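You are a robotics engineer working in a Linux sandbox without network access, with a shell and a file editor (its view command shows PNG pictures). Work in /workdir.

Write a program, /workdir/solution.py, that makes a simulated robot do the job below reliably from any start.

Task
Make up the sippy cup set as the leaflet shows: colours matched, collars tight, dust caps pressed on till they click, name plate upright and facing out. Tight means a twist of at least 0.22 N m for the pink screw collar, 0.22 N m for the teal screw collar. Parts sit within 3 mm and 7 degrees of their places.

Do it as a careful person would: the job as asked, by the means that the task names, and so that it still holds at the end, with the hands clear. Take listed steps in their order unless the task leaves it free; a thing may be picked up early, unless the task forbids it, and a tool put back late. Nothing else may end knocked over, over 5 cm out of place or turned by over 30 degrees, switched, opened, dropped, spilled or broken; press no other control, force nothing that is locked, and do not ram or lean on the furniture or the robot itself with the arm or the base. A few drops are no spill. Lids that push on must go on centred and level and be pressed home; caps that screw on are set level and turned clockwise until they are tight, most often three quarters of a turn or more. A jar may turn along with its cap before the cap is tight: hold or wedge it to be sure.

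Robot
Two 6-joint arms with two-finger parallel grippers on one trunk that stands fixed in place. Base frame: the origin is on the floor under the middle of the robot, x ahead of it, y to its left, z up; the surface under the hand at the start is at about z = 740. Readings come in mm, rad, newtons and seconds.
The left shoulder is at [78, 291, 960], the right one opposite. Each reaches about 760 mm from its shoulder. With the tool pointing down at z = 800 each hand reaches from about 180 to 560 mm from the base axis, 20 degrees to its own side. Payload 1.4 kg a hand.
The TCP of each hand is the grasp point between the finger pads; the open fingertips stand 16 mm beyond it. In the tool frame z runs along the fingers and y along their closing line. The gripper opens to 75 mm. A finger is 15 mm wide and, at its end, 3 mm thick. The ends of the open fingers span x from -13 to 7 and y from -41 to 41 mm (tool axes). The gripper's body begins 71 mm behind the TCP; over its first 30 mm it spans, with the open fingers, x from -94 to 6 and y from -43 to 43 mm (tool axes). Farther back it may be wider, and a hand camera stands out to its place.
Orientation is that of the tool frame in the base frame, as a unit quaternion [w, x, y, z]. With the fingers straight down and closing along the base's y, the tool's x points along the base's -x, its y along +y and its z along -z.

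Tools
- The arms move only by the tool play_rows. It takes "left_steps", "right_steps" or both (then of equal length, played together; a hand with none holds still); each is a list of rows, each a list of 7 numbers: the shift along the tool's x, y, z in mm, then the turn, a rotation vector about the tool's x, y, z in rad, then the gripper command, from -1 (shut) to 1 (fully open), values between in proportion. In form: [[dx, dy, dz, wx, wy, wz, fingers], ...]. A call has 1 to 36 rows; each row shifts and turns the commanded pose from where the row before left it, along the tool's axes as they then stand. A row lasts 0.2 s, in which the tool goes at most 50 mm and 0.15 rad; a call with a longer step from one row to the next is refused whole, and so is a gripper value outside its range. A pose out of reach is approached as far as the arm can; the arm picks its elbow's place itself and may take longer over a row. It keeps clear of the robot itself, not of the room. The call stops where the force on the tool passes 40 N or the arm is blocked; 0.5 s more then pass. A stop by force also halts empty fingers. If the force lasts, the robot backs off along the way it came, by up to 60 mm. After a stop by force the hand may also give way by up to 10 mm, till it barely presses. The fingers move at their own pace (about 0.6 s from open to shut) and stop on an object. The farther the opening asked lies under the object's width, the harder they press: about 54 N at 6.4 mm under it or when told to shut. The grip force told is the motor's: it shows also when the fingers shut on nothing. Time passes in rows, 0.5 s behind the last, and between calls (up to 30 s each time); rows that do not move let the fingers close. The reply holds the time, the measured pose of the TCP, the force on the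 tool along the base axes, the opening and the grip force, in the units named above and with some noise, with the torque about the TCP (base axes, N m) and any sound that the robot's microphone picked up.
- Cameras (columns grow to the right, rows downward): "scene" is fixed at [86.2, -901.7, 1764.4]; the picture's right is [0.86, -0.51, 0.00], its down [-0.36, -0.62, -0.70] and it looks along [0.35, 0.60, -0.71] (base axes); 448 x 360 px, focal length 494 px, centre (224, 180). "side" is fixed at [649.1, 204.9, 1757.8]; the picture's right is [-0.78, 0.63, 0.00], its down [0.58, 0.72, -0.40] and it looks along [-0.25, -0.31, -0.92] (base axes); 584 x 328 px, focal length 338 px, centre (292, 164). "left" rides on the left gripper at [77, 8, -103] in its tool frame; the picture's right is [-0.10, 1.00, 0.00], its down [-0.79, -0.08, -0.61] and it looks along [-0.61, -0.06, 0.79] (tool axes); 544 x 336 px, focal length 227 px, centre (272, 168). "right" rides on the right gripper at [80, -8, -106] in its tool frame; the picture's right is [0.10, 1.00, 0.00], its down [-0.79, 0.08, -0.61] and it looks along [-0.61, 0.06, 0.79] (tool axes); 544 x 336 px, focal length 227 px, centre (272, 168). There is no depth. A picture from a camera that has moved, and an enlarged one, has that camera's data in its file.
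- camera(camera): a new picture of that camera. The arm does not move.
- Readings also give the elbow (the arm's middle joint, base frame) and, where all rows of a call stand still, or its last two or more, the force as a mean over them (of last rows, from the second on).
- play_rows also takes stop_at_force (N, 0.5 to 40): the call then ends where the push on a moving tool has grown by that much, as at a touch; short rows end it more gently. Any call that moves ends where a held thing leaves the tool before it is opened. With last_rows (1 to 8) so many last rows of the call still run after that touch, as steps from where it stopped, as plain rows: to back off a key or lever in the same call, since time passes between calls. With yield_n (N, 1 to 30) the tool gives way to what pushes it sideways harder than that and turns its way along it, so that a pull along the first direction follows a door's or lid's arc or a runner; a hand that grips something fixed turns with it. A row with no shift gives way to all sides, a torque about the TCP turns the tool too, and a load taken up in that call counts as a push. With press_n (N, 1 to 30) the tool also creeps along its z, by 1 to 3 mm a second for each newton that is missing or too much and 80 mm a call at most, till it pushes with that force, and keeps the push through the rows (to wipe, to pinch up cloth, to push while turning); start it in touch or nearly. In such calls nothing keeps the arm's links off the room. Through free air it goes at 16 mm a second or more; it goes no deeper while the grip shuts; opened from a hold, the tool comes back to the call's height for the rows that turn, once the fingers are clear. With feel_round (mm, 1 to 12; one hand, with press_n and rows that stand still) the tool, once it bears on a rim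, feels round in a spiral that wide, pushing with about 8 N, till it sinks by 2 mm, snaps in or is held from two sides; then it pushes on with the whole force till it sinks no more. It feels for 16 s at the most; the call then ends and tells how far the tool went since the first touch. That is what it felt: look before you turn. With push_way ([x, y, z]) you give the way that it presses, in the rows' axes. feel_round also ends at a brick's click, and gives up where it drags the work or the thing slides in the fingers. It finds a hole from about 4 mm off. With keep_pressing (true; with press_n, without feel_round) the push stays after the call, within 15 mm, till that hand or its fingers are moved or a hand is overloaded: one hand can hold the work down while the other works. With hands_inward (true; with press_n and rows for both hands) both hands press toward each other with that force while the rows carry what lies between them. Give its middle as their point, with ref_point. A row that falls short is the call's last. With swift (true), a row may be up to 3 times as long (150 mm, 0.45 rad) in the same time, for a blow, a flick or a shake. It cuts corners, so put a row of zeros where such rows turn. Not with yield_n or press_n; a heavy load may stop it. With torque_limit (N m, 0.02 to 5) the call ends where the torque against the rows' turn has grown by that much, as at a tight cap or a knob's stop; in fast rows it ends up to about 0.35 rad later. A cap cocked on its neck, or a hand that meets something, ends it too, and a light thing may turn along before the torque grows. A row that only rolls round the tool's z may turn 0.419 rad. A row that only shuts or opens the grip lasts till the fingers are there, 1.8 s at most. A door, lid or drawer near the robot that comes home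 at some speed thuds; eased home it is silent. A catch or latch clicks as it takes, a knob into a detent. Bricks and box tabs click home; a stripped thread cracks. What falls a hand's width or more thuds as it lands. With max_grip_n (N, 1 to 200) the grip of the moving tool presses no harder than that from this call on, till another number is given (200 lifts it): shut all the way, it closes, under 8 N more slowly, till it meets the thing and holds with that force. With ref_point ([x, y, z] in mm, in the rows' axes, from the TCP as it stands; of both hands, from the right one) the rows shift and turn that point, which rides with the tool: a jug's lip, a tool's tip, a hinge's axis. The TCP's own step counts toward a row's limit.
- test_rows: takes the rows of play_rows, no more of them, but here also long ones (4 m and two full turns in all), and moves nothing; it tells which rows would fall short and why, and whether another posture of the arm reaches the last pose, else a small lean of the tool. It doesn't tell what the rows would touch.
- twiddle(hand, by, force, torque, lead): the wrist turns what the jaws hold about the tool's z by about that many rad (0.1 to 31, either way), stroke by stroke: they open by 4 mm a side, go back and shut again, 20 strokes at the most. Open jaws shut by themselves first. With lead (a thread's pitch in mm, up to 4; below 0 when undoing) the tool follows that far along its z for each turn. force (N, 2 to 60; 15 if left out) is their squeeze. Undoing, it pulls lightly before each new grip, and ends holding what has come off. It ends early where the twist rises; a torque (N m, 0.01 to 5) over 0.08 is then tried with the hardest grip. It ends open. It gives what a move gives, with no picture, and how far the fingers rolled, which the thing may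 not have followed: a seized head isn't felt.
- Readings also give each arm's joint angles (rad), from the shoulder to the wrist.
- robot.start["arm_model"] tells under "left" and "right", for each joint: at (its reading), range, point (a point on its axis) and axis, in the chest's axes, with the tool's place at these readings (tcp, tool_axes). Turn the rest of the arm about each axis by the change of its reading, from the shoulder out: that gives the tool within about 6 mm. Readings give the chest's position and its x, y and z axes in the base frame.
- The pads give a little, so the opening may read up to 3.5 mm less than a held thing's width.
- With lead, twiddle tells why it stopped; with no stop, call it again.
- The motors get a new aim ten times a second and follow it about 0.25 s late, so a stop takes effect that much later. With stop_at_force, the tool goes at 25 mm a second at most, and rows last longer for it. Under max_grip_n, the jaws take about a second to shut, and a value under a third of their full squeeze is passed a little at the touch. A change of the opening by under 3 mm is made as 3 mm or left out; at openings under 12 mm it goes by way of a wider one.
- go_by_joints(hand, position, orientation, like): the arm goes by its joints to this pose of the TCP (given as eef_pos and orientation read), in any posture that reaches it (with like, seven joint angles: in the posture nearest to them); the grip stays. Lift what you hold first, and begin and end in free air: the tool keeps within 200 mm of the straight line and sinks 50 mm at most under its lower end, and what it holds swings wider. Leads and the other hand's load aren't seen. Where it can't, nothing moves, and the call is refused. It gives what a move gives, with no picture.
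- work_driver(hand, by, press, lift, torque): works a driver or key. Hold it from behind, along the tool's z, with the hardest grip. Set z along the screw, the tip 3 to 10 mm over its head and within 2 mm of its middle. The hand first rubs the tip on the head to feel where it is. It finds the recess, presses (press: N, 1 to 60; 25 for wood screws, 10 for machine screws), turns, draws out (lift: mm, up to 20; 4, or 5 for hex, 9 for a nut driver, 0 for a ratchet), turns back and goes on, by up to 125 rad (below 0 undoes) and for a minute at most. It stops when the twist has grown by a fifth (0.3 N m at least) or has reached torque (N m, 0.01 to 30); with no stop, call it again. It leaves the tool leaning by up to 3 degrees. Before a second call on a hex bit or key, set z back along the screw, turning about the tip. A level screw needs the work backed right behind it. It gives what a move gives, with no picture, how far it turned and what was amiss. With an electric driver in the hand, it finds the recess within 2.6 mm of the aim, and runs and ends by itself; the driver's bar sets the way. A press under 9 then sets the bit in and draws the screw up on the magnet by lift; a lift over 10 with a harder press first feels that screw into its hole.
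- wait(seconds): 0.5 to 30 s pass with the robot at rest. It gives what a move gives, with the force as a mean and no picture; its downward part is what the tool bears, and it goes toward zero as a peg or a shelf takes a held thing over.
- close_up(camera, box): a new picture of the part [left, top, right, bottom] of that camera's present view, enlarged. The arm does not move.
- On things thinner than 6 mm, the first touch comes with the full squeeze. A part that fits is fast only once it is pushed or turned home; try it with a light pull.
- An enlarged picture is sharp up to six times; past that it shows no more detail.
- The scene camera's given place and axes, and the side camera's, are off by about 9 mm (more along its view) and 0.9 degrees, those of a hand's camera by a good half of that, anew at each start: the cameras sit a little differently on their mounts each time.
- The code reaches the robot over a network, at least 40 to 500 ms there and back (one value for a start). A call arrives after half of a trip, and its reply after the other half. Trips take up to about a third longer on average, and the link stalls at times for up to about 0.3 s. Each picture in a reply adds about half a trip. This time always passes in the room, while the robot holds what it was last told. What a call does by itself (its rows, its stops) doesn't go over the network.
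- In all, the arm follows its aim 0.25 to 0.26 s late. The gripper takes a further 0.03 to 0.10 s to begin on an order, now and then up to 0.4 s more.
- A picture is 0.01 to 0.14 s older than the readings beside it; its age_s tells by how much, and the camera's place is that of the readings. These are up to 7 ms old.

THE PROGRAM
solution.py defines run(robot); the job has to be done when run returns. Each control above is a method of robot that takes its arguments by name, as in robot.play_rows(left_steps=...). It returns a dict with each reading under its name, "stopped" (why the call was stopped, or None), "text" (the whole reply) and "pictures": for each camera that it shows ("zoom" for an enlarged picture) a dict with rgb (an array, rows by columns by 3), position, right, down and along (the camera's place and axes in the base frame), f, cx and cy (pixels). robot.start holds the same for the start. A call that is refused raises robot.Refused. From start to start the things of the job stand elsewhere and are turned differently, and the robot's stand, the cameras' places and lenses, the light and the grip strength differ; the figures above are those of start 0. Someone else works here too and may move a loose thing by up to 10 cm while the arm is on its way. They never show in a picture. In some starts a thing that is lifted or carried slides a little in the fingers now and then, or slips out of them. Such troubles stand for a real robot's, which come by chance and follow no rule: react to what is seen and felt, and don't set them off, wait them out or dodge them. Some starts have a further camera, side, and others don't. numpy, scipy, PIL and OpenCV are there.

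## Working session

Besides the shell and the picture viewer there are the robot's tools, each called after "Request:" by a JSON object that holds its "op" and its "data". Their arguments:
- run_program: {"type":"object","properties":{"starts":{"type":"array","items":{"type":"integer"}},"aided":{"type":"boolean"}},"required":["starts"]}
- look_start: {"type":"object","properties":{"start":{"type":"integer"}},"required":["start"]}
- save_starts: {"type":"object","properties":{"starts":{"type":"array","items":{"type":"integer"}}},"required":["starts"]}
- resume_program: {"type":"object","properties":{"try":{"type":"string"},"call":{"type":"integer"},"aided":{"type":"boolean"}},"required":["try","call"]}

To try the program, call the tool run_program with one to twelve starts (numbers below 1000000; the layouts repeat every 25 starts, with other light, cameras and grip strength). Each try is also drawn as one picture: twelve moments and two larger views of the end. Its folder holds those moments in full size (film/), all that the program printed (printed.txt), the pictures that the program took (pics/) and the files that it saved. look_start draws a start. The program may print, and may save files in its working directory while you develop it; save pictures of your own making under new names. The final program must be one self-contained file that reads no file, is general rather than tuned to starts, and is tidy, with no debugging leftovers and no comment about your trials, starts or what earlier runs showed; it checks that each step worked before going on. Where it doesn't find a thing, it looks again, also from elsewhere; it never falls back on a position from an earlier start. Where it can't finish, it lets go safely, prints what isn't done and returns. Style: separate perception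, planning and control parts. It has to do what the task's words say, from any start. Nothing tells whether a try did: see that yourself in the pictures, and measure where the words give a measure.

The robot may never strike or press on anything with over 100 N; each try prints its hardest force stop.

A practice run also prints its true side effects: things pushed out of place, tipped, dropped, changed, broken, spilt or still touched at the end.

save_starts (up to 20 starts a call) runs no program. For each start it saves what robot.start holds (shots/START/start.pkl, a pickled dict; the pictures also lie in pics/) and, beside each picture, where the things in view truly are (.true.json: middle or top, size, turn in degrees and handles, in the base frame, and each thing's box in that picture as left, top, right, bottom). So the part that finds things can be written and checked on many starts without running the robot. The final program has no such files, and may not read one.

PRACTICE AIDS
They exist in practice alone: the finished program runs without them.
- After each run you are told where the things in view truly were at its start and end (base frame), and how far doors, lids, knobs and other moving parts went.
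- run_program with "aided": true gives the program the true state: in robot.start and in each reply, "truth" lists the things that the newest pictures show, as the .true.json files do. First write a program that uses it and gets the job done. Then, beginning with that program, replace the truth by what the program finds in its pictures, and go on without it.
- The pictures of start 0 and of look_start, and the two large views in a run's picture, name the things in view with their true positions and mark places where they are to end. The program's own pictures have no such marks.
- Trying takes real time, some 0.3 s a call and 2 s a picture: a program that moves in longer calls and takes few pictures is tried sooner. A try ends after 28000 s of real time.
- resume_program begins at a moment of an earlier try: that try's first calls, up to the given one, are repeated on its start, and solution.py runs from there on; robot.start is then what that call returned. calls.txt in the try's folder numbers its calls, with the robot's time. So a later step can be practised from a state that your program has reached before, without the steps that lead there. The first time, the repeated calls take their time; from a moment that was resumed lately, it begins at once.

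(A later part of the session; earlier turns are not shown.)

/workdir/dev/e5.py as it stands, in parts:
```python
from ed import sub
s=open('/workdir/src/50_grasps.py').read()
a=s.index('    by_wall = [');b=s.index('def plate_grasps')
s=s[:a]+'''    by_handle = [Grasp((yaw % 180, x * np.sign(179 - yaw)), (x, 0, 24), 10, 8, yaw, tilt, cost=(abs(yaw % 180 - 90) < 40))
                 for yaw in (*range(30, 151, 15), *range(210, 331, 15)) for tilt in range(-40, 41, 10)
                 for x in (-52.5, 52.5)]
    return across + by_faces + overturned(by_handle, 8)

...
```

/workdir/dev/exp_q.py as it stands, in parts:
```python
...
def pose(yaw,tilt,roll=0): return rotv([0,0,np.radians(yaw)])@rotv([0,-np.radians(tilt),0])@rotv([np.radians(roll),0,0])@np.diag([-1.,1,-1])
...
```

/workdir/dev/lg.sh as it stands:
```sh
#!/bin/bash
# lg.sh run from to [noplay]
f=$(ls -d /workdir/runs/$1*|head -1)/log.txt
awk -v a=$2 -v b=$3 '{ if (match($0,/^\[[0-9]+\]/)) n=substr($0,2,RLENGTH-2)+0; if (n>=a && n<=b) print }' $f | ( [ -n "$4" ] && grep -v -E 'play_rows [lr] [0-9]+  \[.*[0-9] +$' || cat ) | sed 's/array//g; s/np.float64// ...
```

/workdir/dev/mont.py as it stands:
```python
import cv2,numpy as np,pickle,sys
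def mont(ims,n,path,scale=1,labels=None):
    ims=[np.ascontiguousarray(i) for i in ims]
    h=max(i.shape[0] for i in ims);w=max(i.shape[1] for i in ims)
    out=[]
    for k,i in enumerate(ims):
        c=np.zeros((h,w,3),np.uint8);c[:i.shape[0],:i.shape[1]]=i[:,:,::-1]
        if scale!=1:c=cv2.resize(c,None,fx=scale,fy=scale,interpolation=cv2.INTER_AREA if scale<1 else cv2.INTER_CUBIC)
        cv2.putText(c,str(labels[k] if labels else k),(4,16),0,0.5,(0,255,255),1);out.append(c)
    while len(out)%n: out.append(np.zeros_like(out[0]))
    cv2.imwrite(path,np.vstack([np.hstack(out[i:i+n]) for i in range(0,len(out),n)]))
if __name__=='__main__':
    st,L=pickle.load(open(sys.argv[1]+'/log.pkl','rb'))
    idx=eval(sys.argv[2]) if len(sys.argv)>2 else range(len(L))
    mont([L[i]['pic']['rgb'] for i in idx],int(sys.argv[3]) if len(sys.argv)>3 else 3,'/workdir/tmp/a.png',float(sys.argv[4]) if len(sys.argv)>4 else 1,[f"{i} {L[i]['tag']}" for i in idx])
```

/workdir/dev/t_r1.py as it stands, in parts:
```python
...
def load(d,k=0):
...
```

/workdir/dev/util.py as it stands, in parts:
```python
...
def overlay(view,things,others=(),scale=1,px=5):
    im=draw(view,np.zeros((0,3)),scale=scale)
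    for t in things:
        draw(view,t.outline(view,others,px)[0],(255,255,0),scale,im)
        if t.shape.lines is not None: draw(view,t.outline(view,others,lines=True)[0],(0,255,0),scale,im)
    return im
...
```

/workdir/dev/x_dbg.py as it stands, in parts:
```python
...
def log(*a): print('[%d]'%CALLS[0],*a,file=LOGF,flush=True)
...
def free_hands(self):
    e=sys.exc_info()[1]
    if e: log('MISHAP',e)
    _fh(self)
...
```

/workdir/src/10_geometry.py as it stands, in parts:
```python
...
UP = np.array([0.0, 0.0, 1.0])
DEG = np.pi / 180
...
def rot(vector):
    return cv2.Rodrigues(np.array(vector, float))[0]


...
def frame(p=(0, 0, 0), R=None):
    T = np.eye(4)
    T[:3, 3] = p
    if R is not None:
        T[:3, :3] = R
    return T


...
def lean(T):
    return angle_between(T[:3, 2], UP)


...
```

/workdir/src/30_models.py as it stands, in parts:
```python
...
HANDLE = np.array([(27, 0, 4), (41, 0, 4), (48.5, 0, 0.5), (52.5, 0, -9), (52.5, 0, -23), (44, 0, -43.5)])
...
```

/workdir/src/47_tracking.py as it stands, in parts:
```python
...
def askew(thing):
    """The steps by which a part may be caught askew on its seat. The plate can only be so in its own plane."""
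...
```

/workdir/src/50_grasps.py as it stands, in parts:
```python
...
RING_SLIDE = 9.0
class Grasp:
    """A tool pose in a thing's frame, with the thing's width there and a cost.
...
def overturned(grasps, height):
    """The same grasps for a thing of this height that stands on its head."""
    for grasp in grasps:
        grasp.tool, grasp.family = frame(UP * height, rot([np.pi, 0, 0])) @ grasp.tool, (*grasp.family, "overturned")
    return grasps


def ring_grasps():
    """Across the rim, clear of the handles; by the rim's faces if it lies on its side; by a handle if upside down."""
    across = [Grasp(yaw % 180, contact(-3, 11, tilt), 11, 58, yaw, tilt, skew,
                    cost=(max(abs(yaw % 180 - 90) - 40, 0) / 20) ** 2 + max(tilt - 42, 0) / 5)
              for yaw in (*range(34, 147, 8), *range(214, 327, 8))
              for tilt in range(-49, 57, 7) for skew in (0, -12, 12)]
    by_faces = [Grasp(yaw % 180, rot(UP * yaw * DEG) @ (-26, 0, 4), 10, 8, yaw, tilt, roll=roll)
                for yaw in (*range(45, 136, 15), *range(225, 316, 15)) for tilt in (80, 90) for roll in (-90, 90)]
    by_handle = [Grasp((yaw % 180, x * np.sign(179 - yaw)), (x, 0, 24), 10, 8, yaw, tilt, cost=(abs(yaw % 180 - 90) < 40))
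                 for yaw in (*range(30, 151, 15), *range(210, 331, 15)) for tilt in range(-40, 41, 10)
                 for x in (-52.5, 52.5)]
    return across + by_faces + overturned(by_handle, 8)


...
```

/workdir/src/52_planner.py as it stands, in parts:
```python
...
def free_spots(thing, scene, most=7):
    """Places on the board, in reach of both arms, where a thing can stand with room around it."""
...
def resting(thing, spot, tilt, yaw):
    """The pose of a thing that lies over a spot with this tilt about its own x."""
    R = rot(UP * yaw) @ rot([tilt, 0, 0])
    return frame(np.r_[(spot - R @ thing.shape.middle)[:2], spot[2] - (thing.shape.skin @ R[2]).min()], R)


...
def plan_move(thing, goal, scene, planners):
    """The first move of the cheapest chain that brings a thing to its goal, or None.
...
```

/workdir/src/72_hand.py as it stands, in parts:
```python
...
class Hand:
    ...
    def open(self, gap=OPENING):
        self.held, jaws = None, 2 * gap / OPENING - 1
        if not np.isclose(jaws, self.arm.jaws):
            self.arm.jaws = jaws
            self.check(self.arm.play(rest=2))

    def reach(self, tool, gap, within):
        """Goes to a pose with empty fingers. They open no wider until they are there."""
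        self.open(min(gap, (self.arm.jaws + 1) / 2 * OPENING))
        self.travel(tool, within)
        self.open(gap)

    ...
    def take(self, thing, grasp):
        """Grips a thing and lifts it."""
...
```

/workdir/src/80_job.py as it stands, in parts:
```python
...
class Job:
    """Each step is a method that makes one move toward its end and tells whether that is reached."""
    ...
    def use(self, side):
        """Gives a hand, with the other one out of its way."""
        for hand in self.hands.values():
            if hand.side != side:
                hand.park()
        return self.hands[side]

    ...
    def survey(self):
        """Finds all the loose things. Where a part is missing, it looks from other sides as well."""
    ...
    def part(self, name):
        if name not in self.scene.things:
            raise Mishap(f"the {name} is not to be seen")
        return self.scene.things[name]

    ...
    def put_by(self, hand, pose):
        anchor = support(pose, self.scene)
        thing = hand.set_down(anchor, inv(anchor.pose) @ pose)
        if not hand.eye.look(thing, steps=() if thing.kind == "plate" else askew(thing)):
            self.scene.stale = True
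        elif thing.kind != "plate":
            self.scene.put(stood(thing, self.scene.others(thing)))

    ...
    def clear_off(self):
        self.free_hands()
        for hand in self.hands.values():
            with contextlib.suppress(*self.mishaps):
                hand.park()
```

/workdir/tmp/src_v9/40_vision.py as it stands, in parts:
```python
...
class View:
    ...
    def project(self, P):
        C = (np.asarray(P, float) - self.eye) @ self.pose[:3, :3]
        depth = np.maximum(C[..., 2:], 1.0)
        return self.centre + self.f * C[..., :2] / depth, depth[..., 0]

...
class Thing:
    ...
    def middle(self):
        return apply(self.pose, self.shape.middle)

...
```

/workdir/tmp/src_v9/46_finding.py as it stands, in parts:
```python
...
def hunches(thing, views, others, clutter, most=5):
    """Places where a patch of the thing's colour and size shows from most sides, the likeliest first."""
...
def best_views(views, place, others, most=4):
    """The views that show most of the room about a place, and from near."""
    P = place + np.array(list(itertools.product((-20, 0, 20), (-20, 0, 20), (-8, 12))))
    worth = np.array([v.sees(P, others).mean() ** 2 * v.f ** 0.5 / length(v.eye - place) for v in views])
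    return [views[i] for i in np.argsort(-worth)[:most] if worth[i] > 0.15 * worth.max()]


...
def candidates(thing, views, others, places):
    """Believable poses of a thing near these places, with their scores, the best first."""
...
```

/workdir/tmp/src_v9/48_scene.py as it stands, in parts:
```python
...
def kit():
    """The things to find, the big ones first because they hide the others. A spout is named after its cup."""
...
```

```bash
cd /workdir && W=190 dev/lg.sh 035_start183 190 450 noplay | grep -v "> travel\|> line_up" | cut -c1-170 | head -42; dev/py -c "
from mont import *
import glob
G=sorted(glob.glob('/workdir/runs/035_start183/dbg/*.jpg'))[:10];I=[]
for g in G:
    i=cv2.imread(g)[:,:,::-1];s=min(330/i.shape[1],330/i.shape[0]);I.append(cv2.resize(i,None,fx=s,fy=s,interpolation=cv2.INTER_AREA))
mont(I,5,'/workdir/tmp/a.png',1,['']*10)"
```

```text
[195] find pink ring [255.5 330.6 748.6] 179 was [265.3 227.7 789.4]
[196] > approach 'left' 'pink ring' 45 -52.5 -30 0 0 'overturned' [255.5 330.6 748.6] 179
[201] look l dtool [-3.8 -2.2 -5.1] | pink ring 0.54 [-0.5 -0 0.4 0.1 1.8 -0.2] [255 330.6 749 ]
[205] look l dtool [0.3 -0.5 0.2] | pink ring 0.52 [-0.1 0 0.3 0 0.5 0.3] [254.9 330.6 749.3]
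[208] l 3 {'max_grip_n': 18} [289.9 378.6 775.3] F [0.4 0.2 -0.3] M [0.01 -0.01 0.0] gap 8.3 21.2 
[211] look l dtool [0.3 0.3 1.3] | held 0.55 [2.2 -0.3 -1.6 3 -0.5 1.5]
[211] > set_down 'board' [429.1 -106.1 778.3]
[214] look l dtool [-0.4 3.4 0.1] | held 0.56 [-0.2 0.4 -0.1 0.2 -0.8 -0.2]
[217] look l dtool [0.1 0 0.4] | held 0.57 [-0.1 0 0 0 0 -0.1]
[217] > lower 27  'miss' [0.2 -0.1 -5.5 0.2 -0.1 0.2]
[221] look l dtool [-0.3 -0.3 0.1] | held 0.61 [0 0.1 -0.1 0.1 -0.2 -0 ]
[221] > lower 4.0 7 'miss' [-0.2 1.3 -23.4 0.4 0.4 0.1]
[231] look l dtool [-0.8 -0.3 0.5] | held 0.54 [-0 0.2 -0.1 0.1 0.1 -0.3]
[231] sits pink ring True [-0.5 0.1 1.1 0.2 0.3 0.2]
[231] > withdraw left
[235] look l FAIL dtool [-1 -1.2 -0.2] | pink ring 0.17 [1.5 0.2 -2.8 10 2.4 1.3] [430.6 -105.9 775.5]
[235] > survey 
[261] find pink ring [442 -93.4 773.4] 54 was [430.6 -105.9 775.5]
[261] > approach 'right' 'pink ring' 130 -14 0 0 [442  -93.4 773.4] 54
[265] look r dtool [-0.8 -1.4 0.5] | pink ring 0.71 [-0.4 -1.3 0.4 0.4 0 0.9] [441.6 -94.8 773.9]
[270] look r dtool [-0.4 1.7 0.5] | pink ring 0.66 [0.2 0.2 -0.2 0.1 0 0.2] [441.8 -94.6 773.7]
[273] r 3 {'max_grip_n': 18} [448.8 -95.3 781.3] F [0 0.3 1.5] M [0.01 -0.04 0.0] gap 56.3 14.5 
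[276] look r dtool [-0.1 -0.4 -0.3] | held 0.68 [0.2 -0.1 0.8 0.2 0.3 0.2]
[276] > set_down 'pink cup' [462.6 -434.1 847.5]
[280] look r dtool [0.3 0.4 -1 ] | pink cup 0.57 [0 -0.4 0.2 -0 0.1 -0 ] [462.6 -434.5 761.3] | stand 0.63 [-0.1 0 0 ] | held 0.7 [-0 0 0.1 0.1 -0 0 ]
[284] look r dtool [-0.2 -0.3 -0.1] | pink cup 0.58 [0 -0.6 0.2 0 0 -0 ] [462.4 -434.7 761.2] | stand 0.65 [-0.1 -0 -0.1] | held 0.7 [0 -0 -0 -0 -0 0.]
[284] > lower 27  'miss' [0.7 0  -4.8 -0.2 0.1 -0.1]
[290] look r dtool [-0.1 -0.3 0.2] | pink cup 0.6 [-0 -0.6 0.1 -0 0 -0 ] [462.5 -434.6 761.2] | stand 0.63 [0.1 0.1 0 ] | held 0.69 [0.1 -0 -0.1 -0.1 0.1 0 ]
[299] look r dtool [0.1 0.3 -0.3] | pink cup 0.58 [0 -0.6 0.2 0 0 -0 ] [462.6 -434.8 761.2] | stand 0.64 [0.1 -0.2 -0.1] | held 0.69 [0 -0 -0 -0 0 -0.]
[308] look r dtool [-0.1 -0.8 0.5] | pink cup 0.61 [0.1 -0.5 0.1 -0 0.1 -0 ] [462.9 -434.1 761.2] | stand 0.61 [0 0.6 0.2] | held 0.71 [-0 0 0 -0 -0.1 0 ]
[313] look r dtool [-0.1 -0.3 -0.2] | pink cup 0.56 [0.1 -0.6 0.1 -0 0.1 -0 ] [462.7 -434.3 761.2] | stand 0.61 [-0.1 -0.1 -0.1] | held 0.69 [-0 -0 0 0.1 0 0 ]
[313] > lower 9.0 7 'miss' [-0.1 0.1 -17.9 -0.2 -0  0.1]
[321] look r dtool [-0.1 -0.1 0.2] | pink cup 0.61 [0.1 -0.5 0.1 0 0 -0 ] [462.6 -434.3 761.2] | stand 0.69 [0 -0 -0.1] | held 0.63 [-0 0 0.1 -0.1 -0 -0 ]
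[321] sits pink ring True [-0 0 0 -0.1 -0.1 0 ]
[321] > withdraw right
[325] look r dtool [0.4 0.9 -0.1] | pink ring 0.65 [-0.2 0.2 0.3 -1 0.3 -0.1] [462.5 -434 848 ] | stand 0.65 [-0.1 -0.3 0.1]
[325] sits pink ring True [0.1 0 0.4 -1 0.4 -0.1]
[325] DONE ring pink clock 583.3
[325] > withdraw -
[325] > withdraw -
[326] T 297.5469627380371 cpu 78.952456028
```

View /workdir/tmp/a.png

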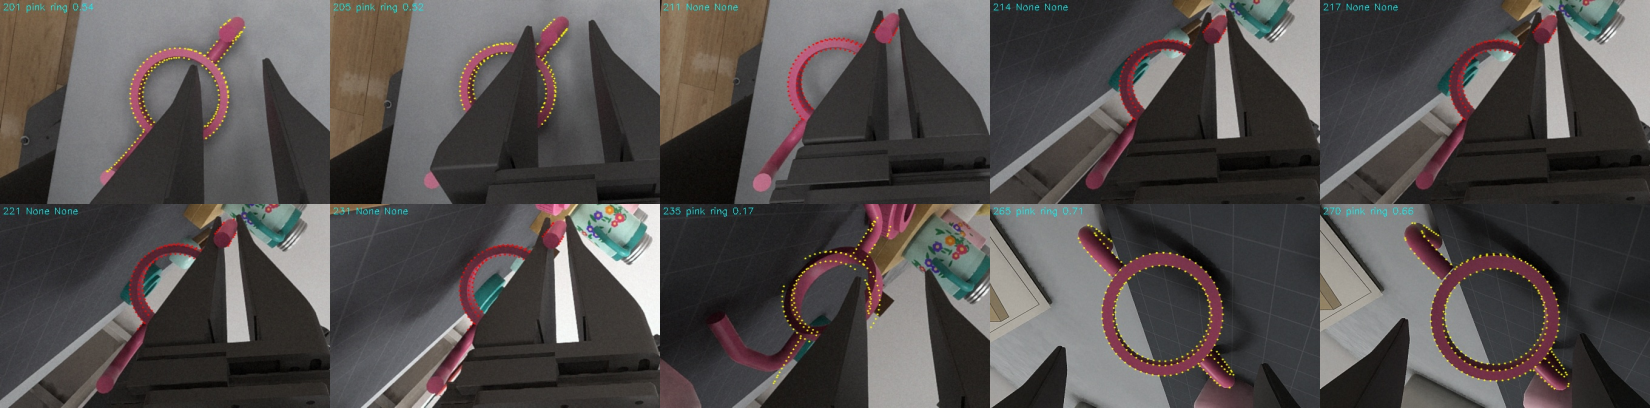

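```bash
cd /workdir && cat > dev/e6.py <<'E'
from ed import sub
s=open('/workdir/src/50_grasps.py').read()
a=s.index('    by_handle = [');b=s.index('    return across + by_faces')
s=s[:a]+'''    by_handle = [Grasp((yaw, x), rot(UP * half * DEG) @ (x, 0, 24), 10, 8, yaw + half, tilt)
                 for yaw in (30, 45, 60, 120, 135, 150) for half in (0, 180)
                 for tilt in range(-40, 41, 10) for x in (-HANDLE[3, 0], HANDLE[3, 0])]
'''+s[b:]
open('/workdir/src/50_grasps.py','w').write(s)
E
dev/py e6.py
cat > dev/x_8.py <<'E'
def main(robot):
    job=Job(robot);job.survey();sc=job.scene
    def bring(t,goal,side=False):
        for i in range(8):
            try:
                if sc.stale: job.survey()
                t=job.part(t.name);log('NOW',t.name,t.pose[:3,3],round(lean(t.pose)/DEG))
                if abs(lean(t.pose)-lean(goal))<20*DEG: return True
                m=plan_move(t,goal,sc,job.planners)
                if m is None: log('NOPLAN');return False
                h=job.use(m.side);h.take(t,m.grasp);job.put_by(h,m.pose)
            except job.mishaps as e:
                print('mishap',e);job.free_hands();sc.stale=True
    global way_stations
    ws=way_stations
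    for nm in('teal cap','teal collar'):
        t=job.part(nm);spots=free_spots(t,sc)
        way_stations=lambda th,s:ws(th,s)+[resting(th,p,np.pi/2,y) for p in free_spots(th,s)[:2] for y in np.radians(np.arange(0,360,20))]
        print(nm,'down',bring(t,resting(t,spots[0],np.pi,0)))
        way_stations=ws;sc.stale=True;job.survey();t=job.part(nm)
        print(nm,'up',bring(t,frame(free_spots(t,sc)[0])))
    job.clear_off()
E
python3 dev/build.py 99 dev/x_dbg.py dev/x_8.py
```

```text
2757 lines
```

Request:
{"op": "run_program", "data": {"starts": [175]}}

```text
start 175: the program ran to its end; ended at 1412 s after 680 calls; force stops 0; side effects: none; picture: runs/036_start175/film.png
truly, at the start (base frame, mm): bamboo gift stand middle [486.0, -315.0, 762.0], turned -90.0 degrees; pink sippy cup middle [460.0, -123.0, 804.0], turned -122.0 degrees; pink handle ring middle [311.0, 226.0, 770.0], turned 11.0 degrees; drinking spout middle [428.0, 285.0, 758.0], turned 126.0 degrees; teal sippy cup middle [493.0, -25.0, 804.0], turned -90.0 degrees; teal handle ring middle [373.0, 39.0, 779.0], turned -90.0 degrees; drinking spout middle [562.0, 231.0, 762.0], turned -21.0 degrees; name plate middle [365.0, -385.0, 772.0], turned -90.0 degrees; pink screw collar middle [373.0, -80.0, 759.0], turned 90.0 degrees; pink dust cap middle [558.0, 89.0, 763.0], turned 143.0 degrees; teal screw collar middle [351.0, -151.0, 759.0], turned 4.0 degrees; teal dust cap middle [377.0, -276.0, 766.0], turned 78.0 degrees; wooden block middle [373.0, 39.0, 776.0], turned -90.0 degrees; wooden block middle [373.0, 187.0, 776.0], turned -90.0 degrees; black kit board middle [435.0, -115.0, 751.0], turned -90.0 degrees
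truly, at the end (base frame, mm): bamboo gift stand middle [486.0, -315.0, 762.0], turned -90.0 degrees; pink sippy cup middle [460.0, -123.0, 804.0], turned -122.0 degrees; pink handle ring middle [302.0, 219.0, 760.0], turned 24.0 degrees; drinking spout middle [428.0, 285.0, 758.0], turned 126.0 degrees; teal sippy cup middle [493.0, -25.0, 804.0], turned -90.0 degrees; teal handle ring middle [374.0, 39.0, 779.0], turned -90.0 degrees; drinking spout middle [562.0, 231.0, 762.0], turned -21.0 degrees; name plate middle [365.0, -385.0, 772.0], turned -90.0 degrees; pink screw collar middle [373.0, -80.0, 759.0], turned 90.0 degrees; pink dust cap middle [571.0, 81.0, 761.0], turned 140.0 degrees; teal screw collar middle [365.0, -176.0, 759.0], turned 137.0 degrees; teal dust cap middle [502.0, 129.0, 766.0], turned 111.0 degrees; wooden block middle [373.0, 187.0, 776.0], turned -90.0 degrees; black kit board middle [435.0, -115.0, 751.0], turned -90.0 degrees
mishap the teal cap cannot be set down as it is held
teal cap down True
mishap the teal cap is not where it should be
teal cap up False
mishap something has been moved
teal collar down True
mishap the left arm stopped short
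teal collar up True
```

```bash
cd /workdir && W=190 dev/lg.sh 036_start175 0 700 noplay | grep -v "> travel\|> line_up\|look . dtool\|> lower\|withdraw" | cut -c1-150 | head -90
```

```text
[0] > survey 
[26] find stand [498.6 -313.1 752.6] 0 was None
[26] find block 1 [387.4 187.4 749 ] 0 was None
[26] find block 2 [387.2 39.2 749 ] 0 was None
[26] find teal cup [507.2 -25 749 ] 0 was None
[26] find pink cup [473.6 -122.2 749 ] 0 was None
[26] find teal ring [387.3 39.1 799.3] 0 was None
[26] find pink ring [323.6 226.3 789.6] 6 was None
[26] find teal collar [365.9 -150.9 749 ] 0 was None
[26] find pink collar [387.9 -80 749 ] 0 was None
[26] find teal cap [391.8 -275.9 749 ] 0 was None
[26] find pink cap [567.9 89.1 748 ] 15 was None
[26] find teal spout [443.3 286.1 740 ] 0 was None
[26] find pink spout [573.6 231.2 745.9] 13 was None
[26] find plate [379.8 -384.9 749 ] 0 was None
[26] NOW teal cap [391.8 -275.9 749 ] 0
[27] > approach 'left' 'teal cap' 3 49 0 0 [391.8 -275.9 749 ] 0
[37] l 3 {'max_grip_n': 12} [368.1 -280.9 777.4] F [2.5 -6.1 2 ] M [0.02 0.1 -0.03] gap 46.2 8.9 
[41] > set_down 'board' [454.2 99.1 773 ]
[64] sits teal cap True [0.3 0.8 0.1 0.1 -0.2 -0.1]
[68] NOW teal cap [449.4 101.8 774.7] 89
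[68] > approach 'left' 'teal cap' 3 70 0 0 [449.4 101.8 774.7] 89
[77] l 3 {'max_grip_n': 12} [438.6 111.1 781.6] F [1 0.7 -0.3] M [-0.04 0.01 -0.05] gap 44.5 11.5 
[80] > set_down 'board' [500  161.9 773 ]
[80] ! set_down the teal cap cannot be set down as it is held
[80] MISHAP the teal cap cannot be set down as it is held
[81] > set_down 'board' [474.2 49.1 773 ]
[103] sits teal cap True [0.8 0.4 0.8 -0.1 -0.1 0.4]
[108] look l FAIL dtool [-0.5 -0.9 -0.2] | teal cap 0.07 [0 0 0 0 0 0.] [474.2 49.1 773 ]
[108] > survey 
[134] find teal cap [488.3 87.1 785.7] 176 was [474.2 49.1 773 ]
[134] NOW teal cap [488.3 87.1 785.7] 176
[134] > survey 
[160] find stand [500.2 -314.9 749.1] 0 was [497.9 -313.3 752.8]
[160] NOW teal cap [488.3 86.7 786 ] 175
[161] > approach 'left' 'teal cap' 10 49 0 0 'overturned' [488.3 86.7 786 ] 175
[165] look l FAIL dtool [-0.4 -0.1 1 ] | teal cap 0.12 [0 0 0 0 0 0.] [488.3 86.7 786 ]
[165] ! approach the teal cap is not where it should be
[165] MISHAP the teal cap is not where it should be
[165] > survey 
[191] find stand [498.4 -313.5 752.5] 0 was [500.2 -314.9 749.1]
[191] find teal cap [515.4 -27 756.1] 29 was [488.3 86.7 786 ]
[191] NOW teal cap [515.4 -27 756.1] 29
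[191] NOPLAN
[191] NOW teal collar [365.9 -151 749 ] 0
[192] > approach 'left' 'teal collar' 2.5 42 0 0 [365.9 -151  749 ] 0
[204] l 3 {'max_grip_n': 25} [344.1 -154.4 776.4] F [-0.6 0.3 0.9] M [0.07 0.0 0.0] gap 53.5 20.7 
[208] > set_down 'board' [476.4 55.2 777 ]
[233] sits teal collar True [2.1 0.8 2 0.2 -0.1 0.5]
[238] NOW teal collar [480.9 55.4 778.2] 90
[238] > approach 'left' 'teal collar' 2.5 77 0 0 [480.9 55.4 778.2] 90
[241] MISHAPno strayed pink ring
[241] ! approach something has been moved
[241] MISHAP something has been moved
[241] > survey 
[266] find pink ring [324 203.2 771 ] 56 was [322.2 225.6 789.7]
[266] find teal cap [500.7 136.5 786.3] 173 was [515.4 -27 756.1]
[266] NOW teal collar [480.4 55.1 778.1] 89
[267] > approach 'left' 'teal collar' 2.5 -35 0 0 [480.4 55.1 778.1] 89
[280] l 3 {'max_grip_n': 25} [467.4 68.9 789.9] F [1.2 -0.3 -0.2] M [0.01 -0.05 -0.02] gap 55.0 26.6 
[283] MISHAPno strayed teal cap
[283] > set_down 'board' [383.5 -184.9 777 ]
[305] sits teal collar True [0.4 -0.3 0.3 0.6 0.4 -0 ]
[310] > survey 
[335] find teal cap [515 134.2 768.5] 72 was [500.7 136.5 786.3]
[335] NOW teal collar [387.8 -183.8 777.4] 90
[335] > approach 'right' 'teal collar' 2.5 56 10 0 [387.8 -183.8 777.4] 90
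[347] r 3 {'max_grip_n': 25} [362 -163.4 782.9] F [1.1 1.6 -0.7] M [0.02 -0.06 0.02] gap 55.2 21.1 
[350] > set_down 'board' [376.5 -165.1 777 ]
[378] sits teal collar True [-0.9 -0.1 0 -0.2 0.2 0.2]
[383] NOW teal collar [374.7 -165.8 778 ] 90
[384] > approach 'left' 'teal collar' 5 -35 0 0 'overturned' [374.7 -165.8 778 ] 90
[396] l 3 {'max_grip_n': 25} [353.6 -173.8 793.7] F [0.6 -0.9 0.2] M [-0.02 0.0 -0.02] gap 53.8 21.0 
[399] > set_down 'board' [480.1 65  770 ]
[435] sits teal collar False [1.5 -1.3 6.1 -1.2 0.3 0.4]
[458] sits teal collar True [1 0.3 1.4 -0.3 0.2 0.1]
[463] NOW teal collar [481 65.2 771.4] 179
[463] > survey 
[488] find stand [500.1 -314.7 749.1] 0 was [498.2 -313.8 752.3]
[488] find teal cap [512.9 130.3 756.1] 21 was [515 134.2 768.5]
[488] find pink cap [573.6 87.8 746.7] 13 was [570 89.6 747.6]
[488] NOW teal collar [480.2 64.7 771.2] 178
[489] > approach 'left' 'teal collar' 5 -35 0 0 'overturned' [480.2 64.7 771.2] 178
[497] ! approach the left arm stopped short
[497] MISHAP the left arm stopped short
[499] > survey 
[524] find stand [498.6 -313.9 752.1] 0 was [500.1 -314.7 749.1]
[524] find pink cap [575.1 84.1 746.7] 14 was [573.6 87.8 746.7]
[524] NOW teal collar [480.2 64.7 771.4] 178
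[525] > approach 'left' 'teal collar' 5 -35 0 0 'overturned' [480.2 64.7 771.4] 178
```

```bash
cd /workdir && cat > dev/t_u9.py <<'E'
from t_r1 import *
ims=[];lab=[]
for k in (1,2,3,4,5,6):
    sc,V=load('/workdir/runs/036_start175',k)
    t=[t for t in kit() if t.name=='teal cap'][0]
    others=sc.others(t);H=hunches(t,V,others,sc.clutter);C=candidates(t,V,others,H)
    print(k,H[:,:2].tolist(),[('%.2f'%s,c.middle.round().tolist(),round(lean(c.pose)/DEG)) for s,c in C[:4]])
    c=C[0][1];near=best_views(V,np.r_[505,115,766.],others)
    for v in near:
        im=overlay(v,[c],others,3);u=(v.project(np.r_[505,115,766.])[0]*3).astype(int);im=np.pad(im,((250,250),(250,250),(0,0)));ims.append(im[u[1]+130:u[1]+370,u[0]+100:u[0]+400]);lab.append(k)
    ims+=[np.zeros((240,300,3),'u1')]*(4-len(near));lab+=['']*(4-len(near))
mont(ims,4,'/workdir/tmp/a.png',1,lab)
E
dev/py t_u9.py; W=190 dev/lg.sh 036_start175 489 499 | cut -c1-170
```

```text
1 [[492.0, 90.0], [468.0, -48.0], [474.0, 0.0], [540.0, -60.0], [546.0, -36.0]] [('0.37', [489.0, 88.0, 769.0], 176), ('0.35', [489.0, 88.0, 769.0], 173), ('0.32', [495.0, 87.0, 770.0], 8), ('0.28', [484.0, 89.0, 774.0], 91)]
2 [[492.0, 90.0], [468.0, -48.0], [546.0, -42.0], [390.0, -156.0]] [('0.37', [489.0, 88.0, 769.0], 176), ('0.37', [484.0, 89.0, 775.0], 75), ('0.36', [489.0, 88.0, 769.0], 177), ('0.21', [495.0, 88.0, 766.0], 0)]
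3 [[504.0, 138.0], [474.0, 0.0], [468.0, -42.0], [546.0, -36.0], [528.0, 12.0]] [('0.41', [502.0, -20.0, 786.0], 18), ('0.38', [511.0, -20.0, 771.0], 29), ('0.35', [504.0, 138.0, 769.0], 178), ('0.34', [506.0, 137.0, 776.0], 13)]
4 [[504.0, 138.0], [474.0, 0.0], [540.0, -60.0], [528.0, 18.0]] [('0.38', [501.0, -22.0, 787.0], 22), ('0.34', [502.0, 135.0, 769.0], 173), ('0.33', [503.0, 135.0, 769.0], 176), ('0.32', [499.0, 135.0, 774.0], 75)]
5 [[504.0, 138.0], [474.0, 0.0], [468.0, -42.0], [546.0, -42.0], [528.0, 12.0]] [('0.35', [499.0, 135.0, 774.0], 72), ('0.34', [502.0, 135.0, 769.0], 179), ('0.34', [503.0, 135.0, 769.0], 173), ('0.29', [501.0, -26.0, 780.0], 24)]
6 [[516.0, 132.0], [474.0, 0.0], [546.0, -36.0]] [('0.35', [519.0, 128.0, 772.0], 21), ('0.33', [516.0, 129.0, 769.0], 172), ('0.32', [516.0, 129.0, 764.0], 179), ('0.26', [512.0, 129.0, 770.0], 90)]
[489] r 10 [229.5 -431.5 1001.5] F [3.1 -2 2.1] M [0.0 -0.01 0.01] gap 75.0 0.1 
[489] > approach 'left' 'teal collar' 5 -35 0 0 'overturned' [480.2 64.7 771.2] 178
[489] > travel 'left' [496  95.4 813.7]
[490] l 21 [479.3 97.4 818.1] F [-5.4 0.3 1.3] M [0.04 -0.01 -0.08] gap 74.8 0.2 
[491] l 2 [480.6 94.9 814.1] F [0.9 -0.7 1.6] M [0.06 0.0 -0.05] gap 74.8 0.0 
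[493] look l dtool [0.6 1.2 0.5] | teal collar 0.56 [0.7 0.5 0.3 -0.1 2 -0.1] [480.9 65.2 771.5]
[494] l 4 [472.3 77.7 785.1] F [-5.5 0.9 1.7] M [0.04 0.05 -0.05] gap 74.8 0.0 
[496] look l dtool [0.3 0.6 -0.4] | teal collar 0.55 [0 -0.1 -0.3 0.2 0.1 -0 ] [480.9 65.1 771.2]
[497] l 3 [470.5 69.7 778.3] F [2.3 6.6 9.2] M [0.34 -0.66 0.43] gap 74.3 0.1 
[497] ! approach the left arm stopped short
[497] MISHAP the left arm stopped short
[497] > withdraw left
[498] l 5 [483.4 89.4 811.5] F [-1.7 -1.1 -0.8] M [-0.03 -0.01 0.05] gap 74.8 0.0 
[499] l 2 [485.9 97.7 818.3] F [-4 0.4 0.1] M [-0.01 -0.01 0.01] gap 74.8 0.1 
[499] > withdraw -
[499] > survey 
[499] > travel 'left' [317.1 252.3 982.3]
```

```bash
cd /workdir && ls && wc -l src/*.py && ls tmp | head -50 && ls -d */ | head; ls runs 2>/dev/null | tail -5
```

```text
dev
pics
runs
shots
solution.py
src
start0
tmp
    13 src/00_head.py
   110 src/10_geometry.py
    83 src/15_linkage.py
   170 src/20_shapes.py
    62 src/30_models.py
    62 src/32_gripper.py
   384 src/40_vision.py
   160 src/44_calibration.py
   196 src/46_finding.py
   100 src/47_tracking.py
   144 src/48_scene.py
    98 src/49_eye.py
    90 src/50_grasps.py
   235 src/52_planner.py
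    80 src/70_arm.py
   241 src/72_hand.py
    79 src/74_skills.py
   242 src/80_job.py
     7 src/90_run.py
  2556 total
50_wall.py
a.png
a.txt
a0.png
a1.png
a5.png
b.png
b.txt
cal.pkl
e1.py
e2.py
e3.py
e4.py
f0.txt
f1.txt
f_base.txt
f_new.txt
final_v6.py
m_scene0.png
m_scene1.png
m_side0.png
m_side1.png
meas0.pkl
o0.txt
o1.txt
o2.txt
p0.txt
p1.txt
prep_1.pkl
prep_103.pkl
prep_104.pkl
prep_105.pkl
prep_107.pkl
prep_114.pkl
prep_118.pkl
prep_122.pkl
prep_15.pkl
prep_8.pkl
prep_9.pkl
ringcases.pkl
ringcurves0.pkl
ringcurves1.pkl
sol_final_try.py
solution_v8.py
src_v1
src_v2
src_v3
src_v4
src_v5
src_v6
dev/
pics/
runs/
shots/
src/
start0/
tmp/
032_start183
033_start183
034_start197
035_start183
036_start175
```

```bash
cd /workdir && cp -r src tmp/src_v10 && cat src/00_head.py src/80_job.py src/90_run.py
```

```text
"""Makes up the sippy cup set as its leaflet shows."""

import collections
import contextlib
import copy
import functools
import itertools
import re

import cv2
import numpy as np
from scipy import linalg, ndimage
from scipy.spatial.transform import Rotation
# ======================================================================
# The job.
# ======================================================================

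# Where each hand looks from: x, y to its own side, z, yaw to its own side and outward tilt in degrees.
LOOKOUTS = [(305, 250, 980, 0, 0), (305, 430, 980, 10, 0), (305, 70, 980, -10, 3),
            (440, 250, 975, 0, 25), (430, 70, 975, -10, 25), (440, 420, 975, 5, 25)]
MOST_MOVES = 24
# How many mishaps a step may have before the other colour gets its turn, round by round.
PATIENCE = (1, 2, 3)


class Job:
    """Each step is a method that makes one move toward its end and tells whether that is reached."""

    def __init__(self, robot):
        self.scene = Scene()
        self.hands = {side: Hand(robot, side, self.scene) for side in ("left", "right")}
        self.planners = {side: hand.planner for side, hand in self.hands.items()}
        self.threads, self.clicked = {}, set()
        # A fit that has nothing to go on raises a ValueError.
        self.mishaps = Mishap, robot.Refused, ValueError

    def use(self, side):
        """Gives a hand, with the other one out of its way."""
        for hand in self.hands.values():
            if hand.side != side:
                hand.park()
        return self.hands[side]

    def choose(self, plan, what):
        """The hand for which a planning function gives the least cost, and what it planned."""
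        plans = {side: plan(planner) for side, planner in self.planners.items()}
        side = min(plans, key=lambda s: plans[s][0] + 2 * self.hands[s].parked)
        if np.isinf(plans[side][0]):
            raise Mishap(f"no hand can {what}")
        return self.use(side), plans[side][1]

    # ---- taking stock

    def shoot(self, hand, swerve=0):
        """Pictures of a hand's side of the table, each with the arm's reading."""
        shots = []
        for x, y, z, yaw, tilt in LOOKOUTS:
            reading = pointing((x, hand.sign * y - 1.5 * swerve, z), (hand.sign * yaw + swerve) * DEG, tilt * DEG)
            tool = hand.eye.calibration.tool(reading)
            if np.isfinite(hand.planner.strain(tool[None], slack=1.0)[0]):
                hand.reach(tool, OPENING, within=25)
                shots.append((hand.eye.picture(), hand.arm.reading))
        return shots

    def overviews(self, swerve):
        return [hand.eye.overview(*shot) for hand in map(self.use, self.hands) for shot in self.shoot(hand, swerve)]

    def first_views(self):
        """Looks the table over with both hands, and learns the cameras, the board's place and the clutter."""
        shots = []
        for hand in map(self.use, self.hands):
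            own = self.shoot(hand)
            hand.eye.adapt([picture for picture, _ in own])
            shots += [(hand.eye, picture, reading) for picture, reading in own]
        self.scene.put(Thing("board", "board", guess_board([eye.view(picture) for eye, picture, _ in shots])))
        views = [eye.overview(picture, reading) for eye, picture, reading in shots]
        self.scene.clutter = Clutter(views)
        return views

    def survey(self):
        """Finds all the loose things. Where a part is missing, it looks from other sides as well."""
        views = self.overviews(0) if "board" in self.scene.things else self.first_views()
        self.scene.take_stock(views)
        for swerve in (35, -35):
            if any(thing.kind != "block" for thing in self.scene.missing()):
                views += self.overviews(swerve)
                self.scene.take_stock(views)

    def part(self, name):
        if name not in self.scene.things:
            raise Mishap(f"the {name} is not to be seen")
        return self.scene.things[name]

    def inspect(self, thing, steps=(), axis=None):
        hand, viewpoint = self.choose(lambda planner: planner.viewpoint(thing, axis), f"look at the {thing.name}")
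        hand.inspect(thing, viewpoint, steps)

    # ---- steps

    def seat(self, thing):
        """What a part goes on, and its pose in the frame of that."""
        self.scene.carry_riders()
        anchor, seat = self.scene.seat(thing)
        return self.part(anchor), seat

    def place(self, kind, colour):
        """Brings a part to its seat, by way of other places and the other hand if need be."""
        thing = self.part(f"{colour} {kind}".strip())
        if thing.name in self.scene.riders:
            return True
        anchor, seat = self.seat(thing)
        if not sits(thing, anchor.pose @ seat):
            move = plan_move(thing, anchor.pose @ seat, self.scene, self.planners)
            if move is None:
                raise Mishap(f"no hand can bring the {thing.name} to its place")
            hand = self.use(move.side)
            hand.take(thing, move.grasp)
            if not move.final:
                self.put_by(hand, move.pose)
                return False
            thing = hand.set_down(anchor, seat)
            if kind != "plate" and hand.eye.look(thing, steps=askew(thing)) and sits(thing, anchor.pose @ seat):
                return self.mount(thing)
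        self.inspect(thing, askew(thing), thing.pose[:3, 1] if kind == "plate" else None)
        return sits(thing, anchor.pose @ seat) and self.mount(thing)

    def mount(self, thing):
        anchor, seat = self.seat(thing)
        spin = heading(thing.pose) - heading(anchor.pose) if thing.kind == "ring" else 0
        self.scene.mount(thing, turned(anchor.pose @ seat, UP * spin))
        return True

    def put_by(self, hand, pose):
        anchor = support(pose, self.scene)
        thing = hand.set_down(anchor, inv(anchor.pose) @ pose)
        if not hand.eye.look(thing, steps=() if thing.kind == "plate" else askew(thing)):
            self.scene.stale = True
        elif thing.kind != "plate":
            self.scene.put(stood(thing, self.scene.others(thing)))

    def screw_on(self, colour):
        name = f"{colour} collar"
        if name not in self.scene.riders:
            self.threads[colour] = Thread()
        if not self.place("collar", colour):
            return False
        collar, cup, thread = self.part(name), self.part(f"{colour} cup"), self.threads[colour]
        hand, (grasp, angle) = self.choose(lambda planner: planner.turn(collar, -STROKE), f"turn the {name}")
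        screw(hand, collar, grasp, -angle, thread)
        hand.look(collar)
        height = (collar.pose - cup.pose)[2, 3]
        self.scene.mount(collar, shifted(cup.pose, UP * height))
        if thread.tight and height > COLLAR_DOWN + 3:
            thread.twists.clear()
        return thread.tight

    def square_ring(self, colour):
        """Turns a ring until its handles run along the stand."""
        ring = self.part(f"{colour} ring")
        self.inspect(ring)
        angle = wrap(heading(self.part("stand").pose) - heading(ring.pose), np.pi)
        cup, seat = self.seat(ring)
        self.scene.mount(ring, turned(cup.pose @ seat, -UP * angle))
        if abs(angle) < 3 * DEG:
            return True
        hand, (grasp, angle) = self.choose(lambda planner: planner.turn(ring, angle), f"turn the {ring.name}")
        swivel(hand, ring, grasp, angle)
        self.scene.mount(ring, turned(ring.pose, UP * angle))
        return False

    def cap_on(self, colour):
        name = f"{colour} cap"
        with self.listening(name):
            if not self.place("cap", colour):
                return False
        if name not in self.clicked:
            cap = self.part(name)
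            hand, poke = self.choose(lambda planner: planner.best(cap, POKES), f"press the {name}")
            with self.listening(name):
                press_on(hand, cap, poke)
        if name not in self.clicked:
            del self.scene.riders[name]
            raise Mishap(f"the {name} did not click")
        return True

    @contextlib.contextmanager
    def listening(self, name):
        """Notes a part as clicked home if a click is heard meanwhile."""
        before = [hand.arm.clicks for hand in self.hands.values()]
        try:
            yield
        finally:
            if before != [hand.arm.clicks for hand in self.hands.values()]:
                self.clicked.add(name)

    # ---- carrying the steps out

    def free_hands(self):
        """Sets down whatever is held and backs both hands off."""
        for hand in self.hands.values():
            if hand.held:
                with contextlib.suppress(*self.mishaps):
                    hand.rise(hand.handling.lift)
            if hand.held:
                stations = sorted(way_stations(hand.load, self.scene), key=lambda pose: hand.best_hold(pose)[0])
                for pose in stations[:2] + [hand.source]:
                    with contextlib.suppress(*self.mishaps):
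                        if hand.held:
                            self.put_by(hand, pose)
            with contextlib.suppress(*self.mishaps):
                if hand.held:
                    hand.abandon()
                hand.withdraw()

    def achieve(self, step, colour, patience):
        """Repeats a step until it is done or has had so many mishaps. Tells whether it got done."""
        for _ in range(MOST_MOVES):
            try:
                if self.scene.stale:
                    self.survey()
                if step(colour):
                    return True
            except self.mishaps as mishap:
                print(f"Taking stock: {mishap}.")
                self.free_hands()
                patience, self.scene.stale = patience - 1, True
                if not patience:
                    break
        return False

    def make_up(self):
        """Does the leaflet's steps in their order. Gives those that are not done."""
        stages = [("put the {} cup into its well", functools.partial(self.place, "cup"), COLOURS),
                  ("put on the {} handle ring", functools.partial(self.place, "ring"), COLOURS),
                  ("put a spout on the {} cup", functools.partial(self.place, "spout"), COLOURS),
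                  ("screw the {} collar tight", self.screw_on, COLOURS),
                  ("turn the {} handles along the stand", self.square_ring, COLOURS),
                  ("put the name plate into its slot", functools.partial(self.place, "plate"), [""]),
                  ("press on the {} dust cap", self.cap_on, COLOURS),
                  ("leave the {} handles along the stand", self.square_ring, COLOURS)]
        undone, stuck = [], set()
        for words, step, colours in stages:
            left = [colour for colour in colours if colour not in stuck]
            for patience in PATIENCE:
                left = [colour for colour in left if not self.achieve(step, colour, patience)]
            undone += [words.format(colour) for colour in colours if colour in left or colour in stuck]
            if step != self.square_ring:
                stuck.update(left)
        return undone

    def clear_off(self):
        self.free_hands()
        for hand in self.hands.values():
            with contextlib.suppress(*self.mishaps):
                hand.park()
def run(robot):
    job = Job(robot)
    try:
        undone = job.make_up()
    finally:
        job.clear_off()
    print("Not done: " + "; ".join(undone) + "." if undone else "The sippy cup set is made up.")
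```

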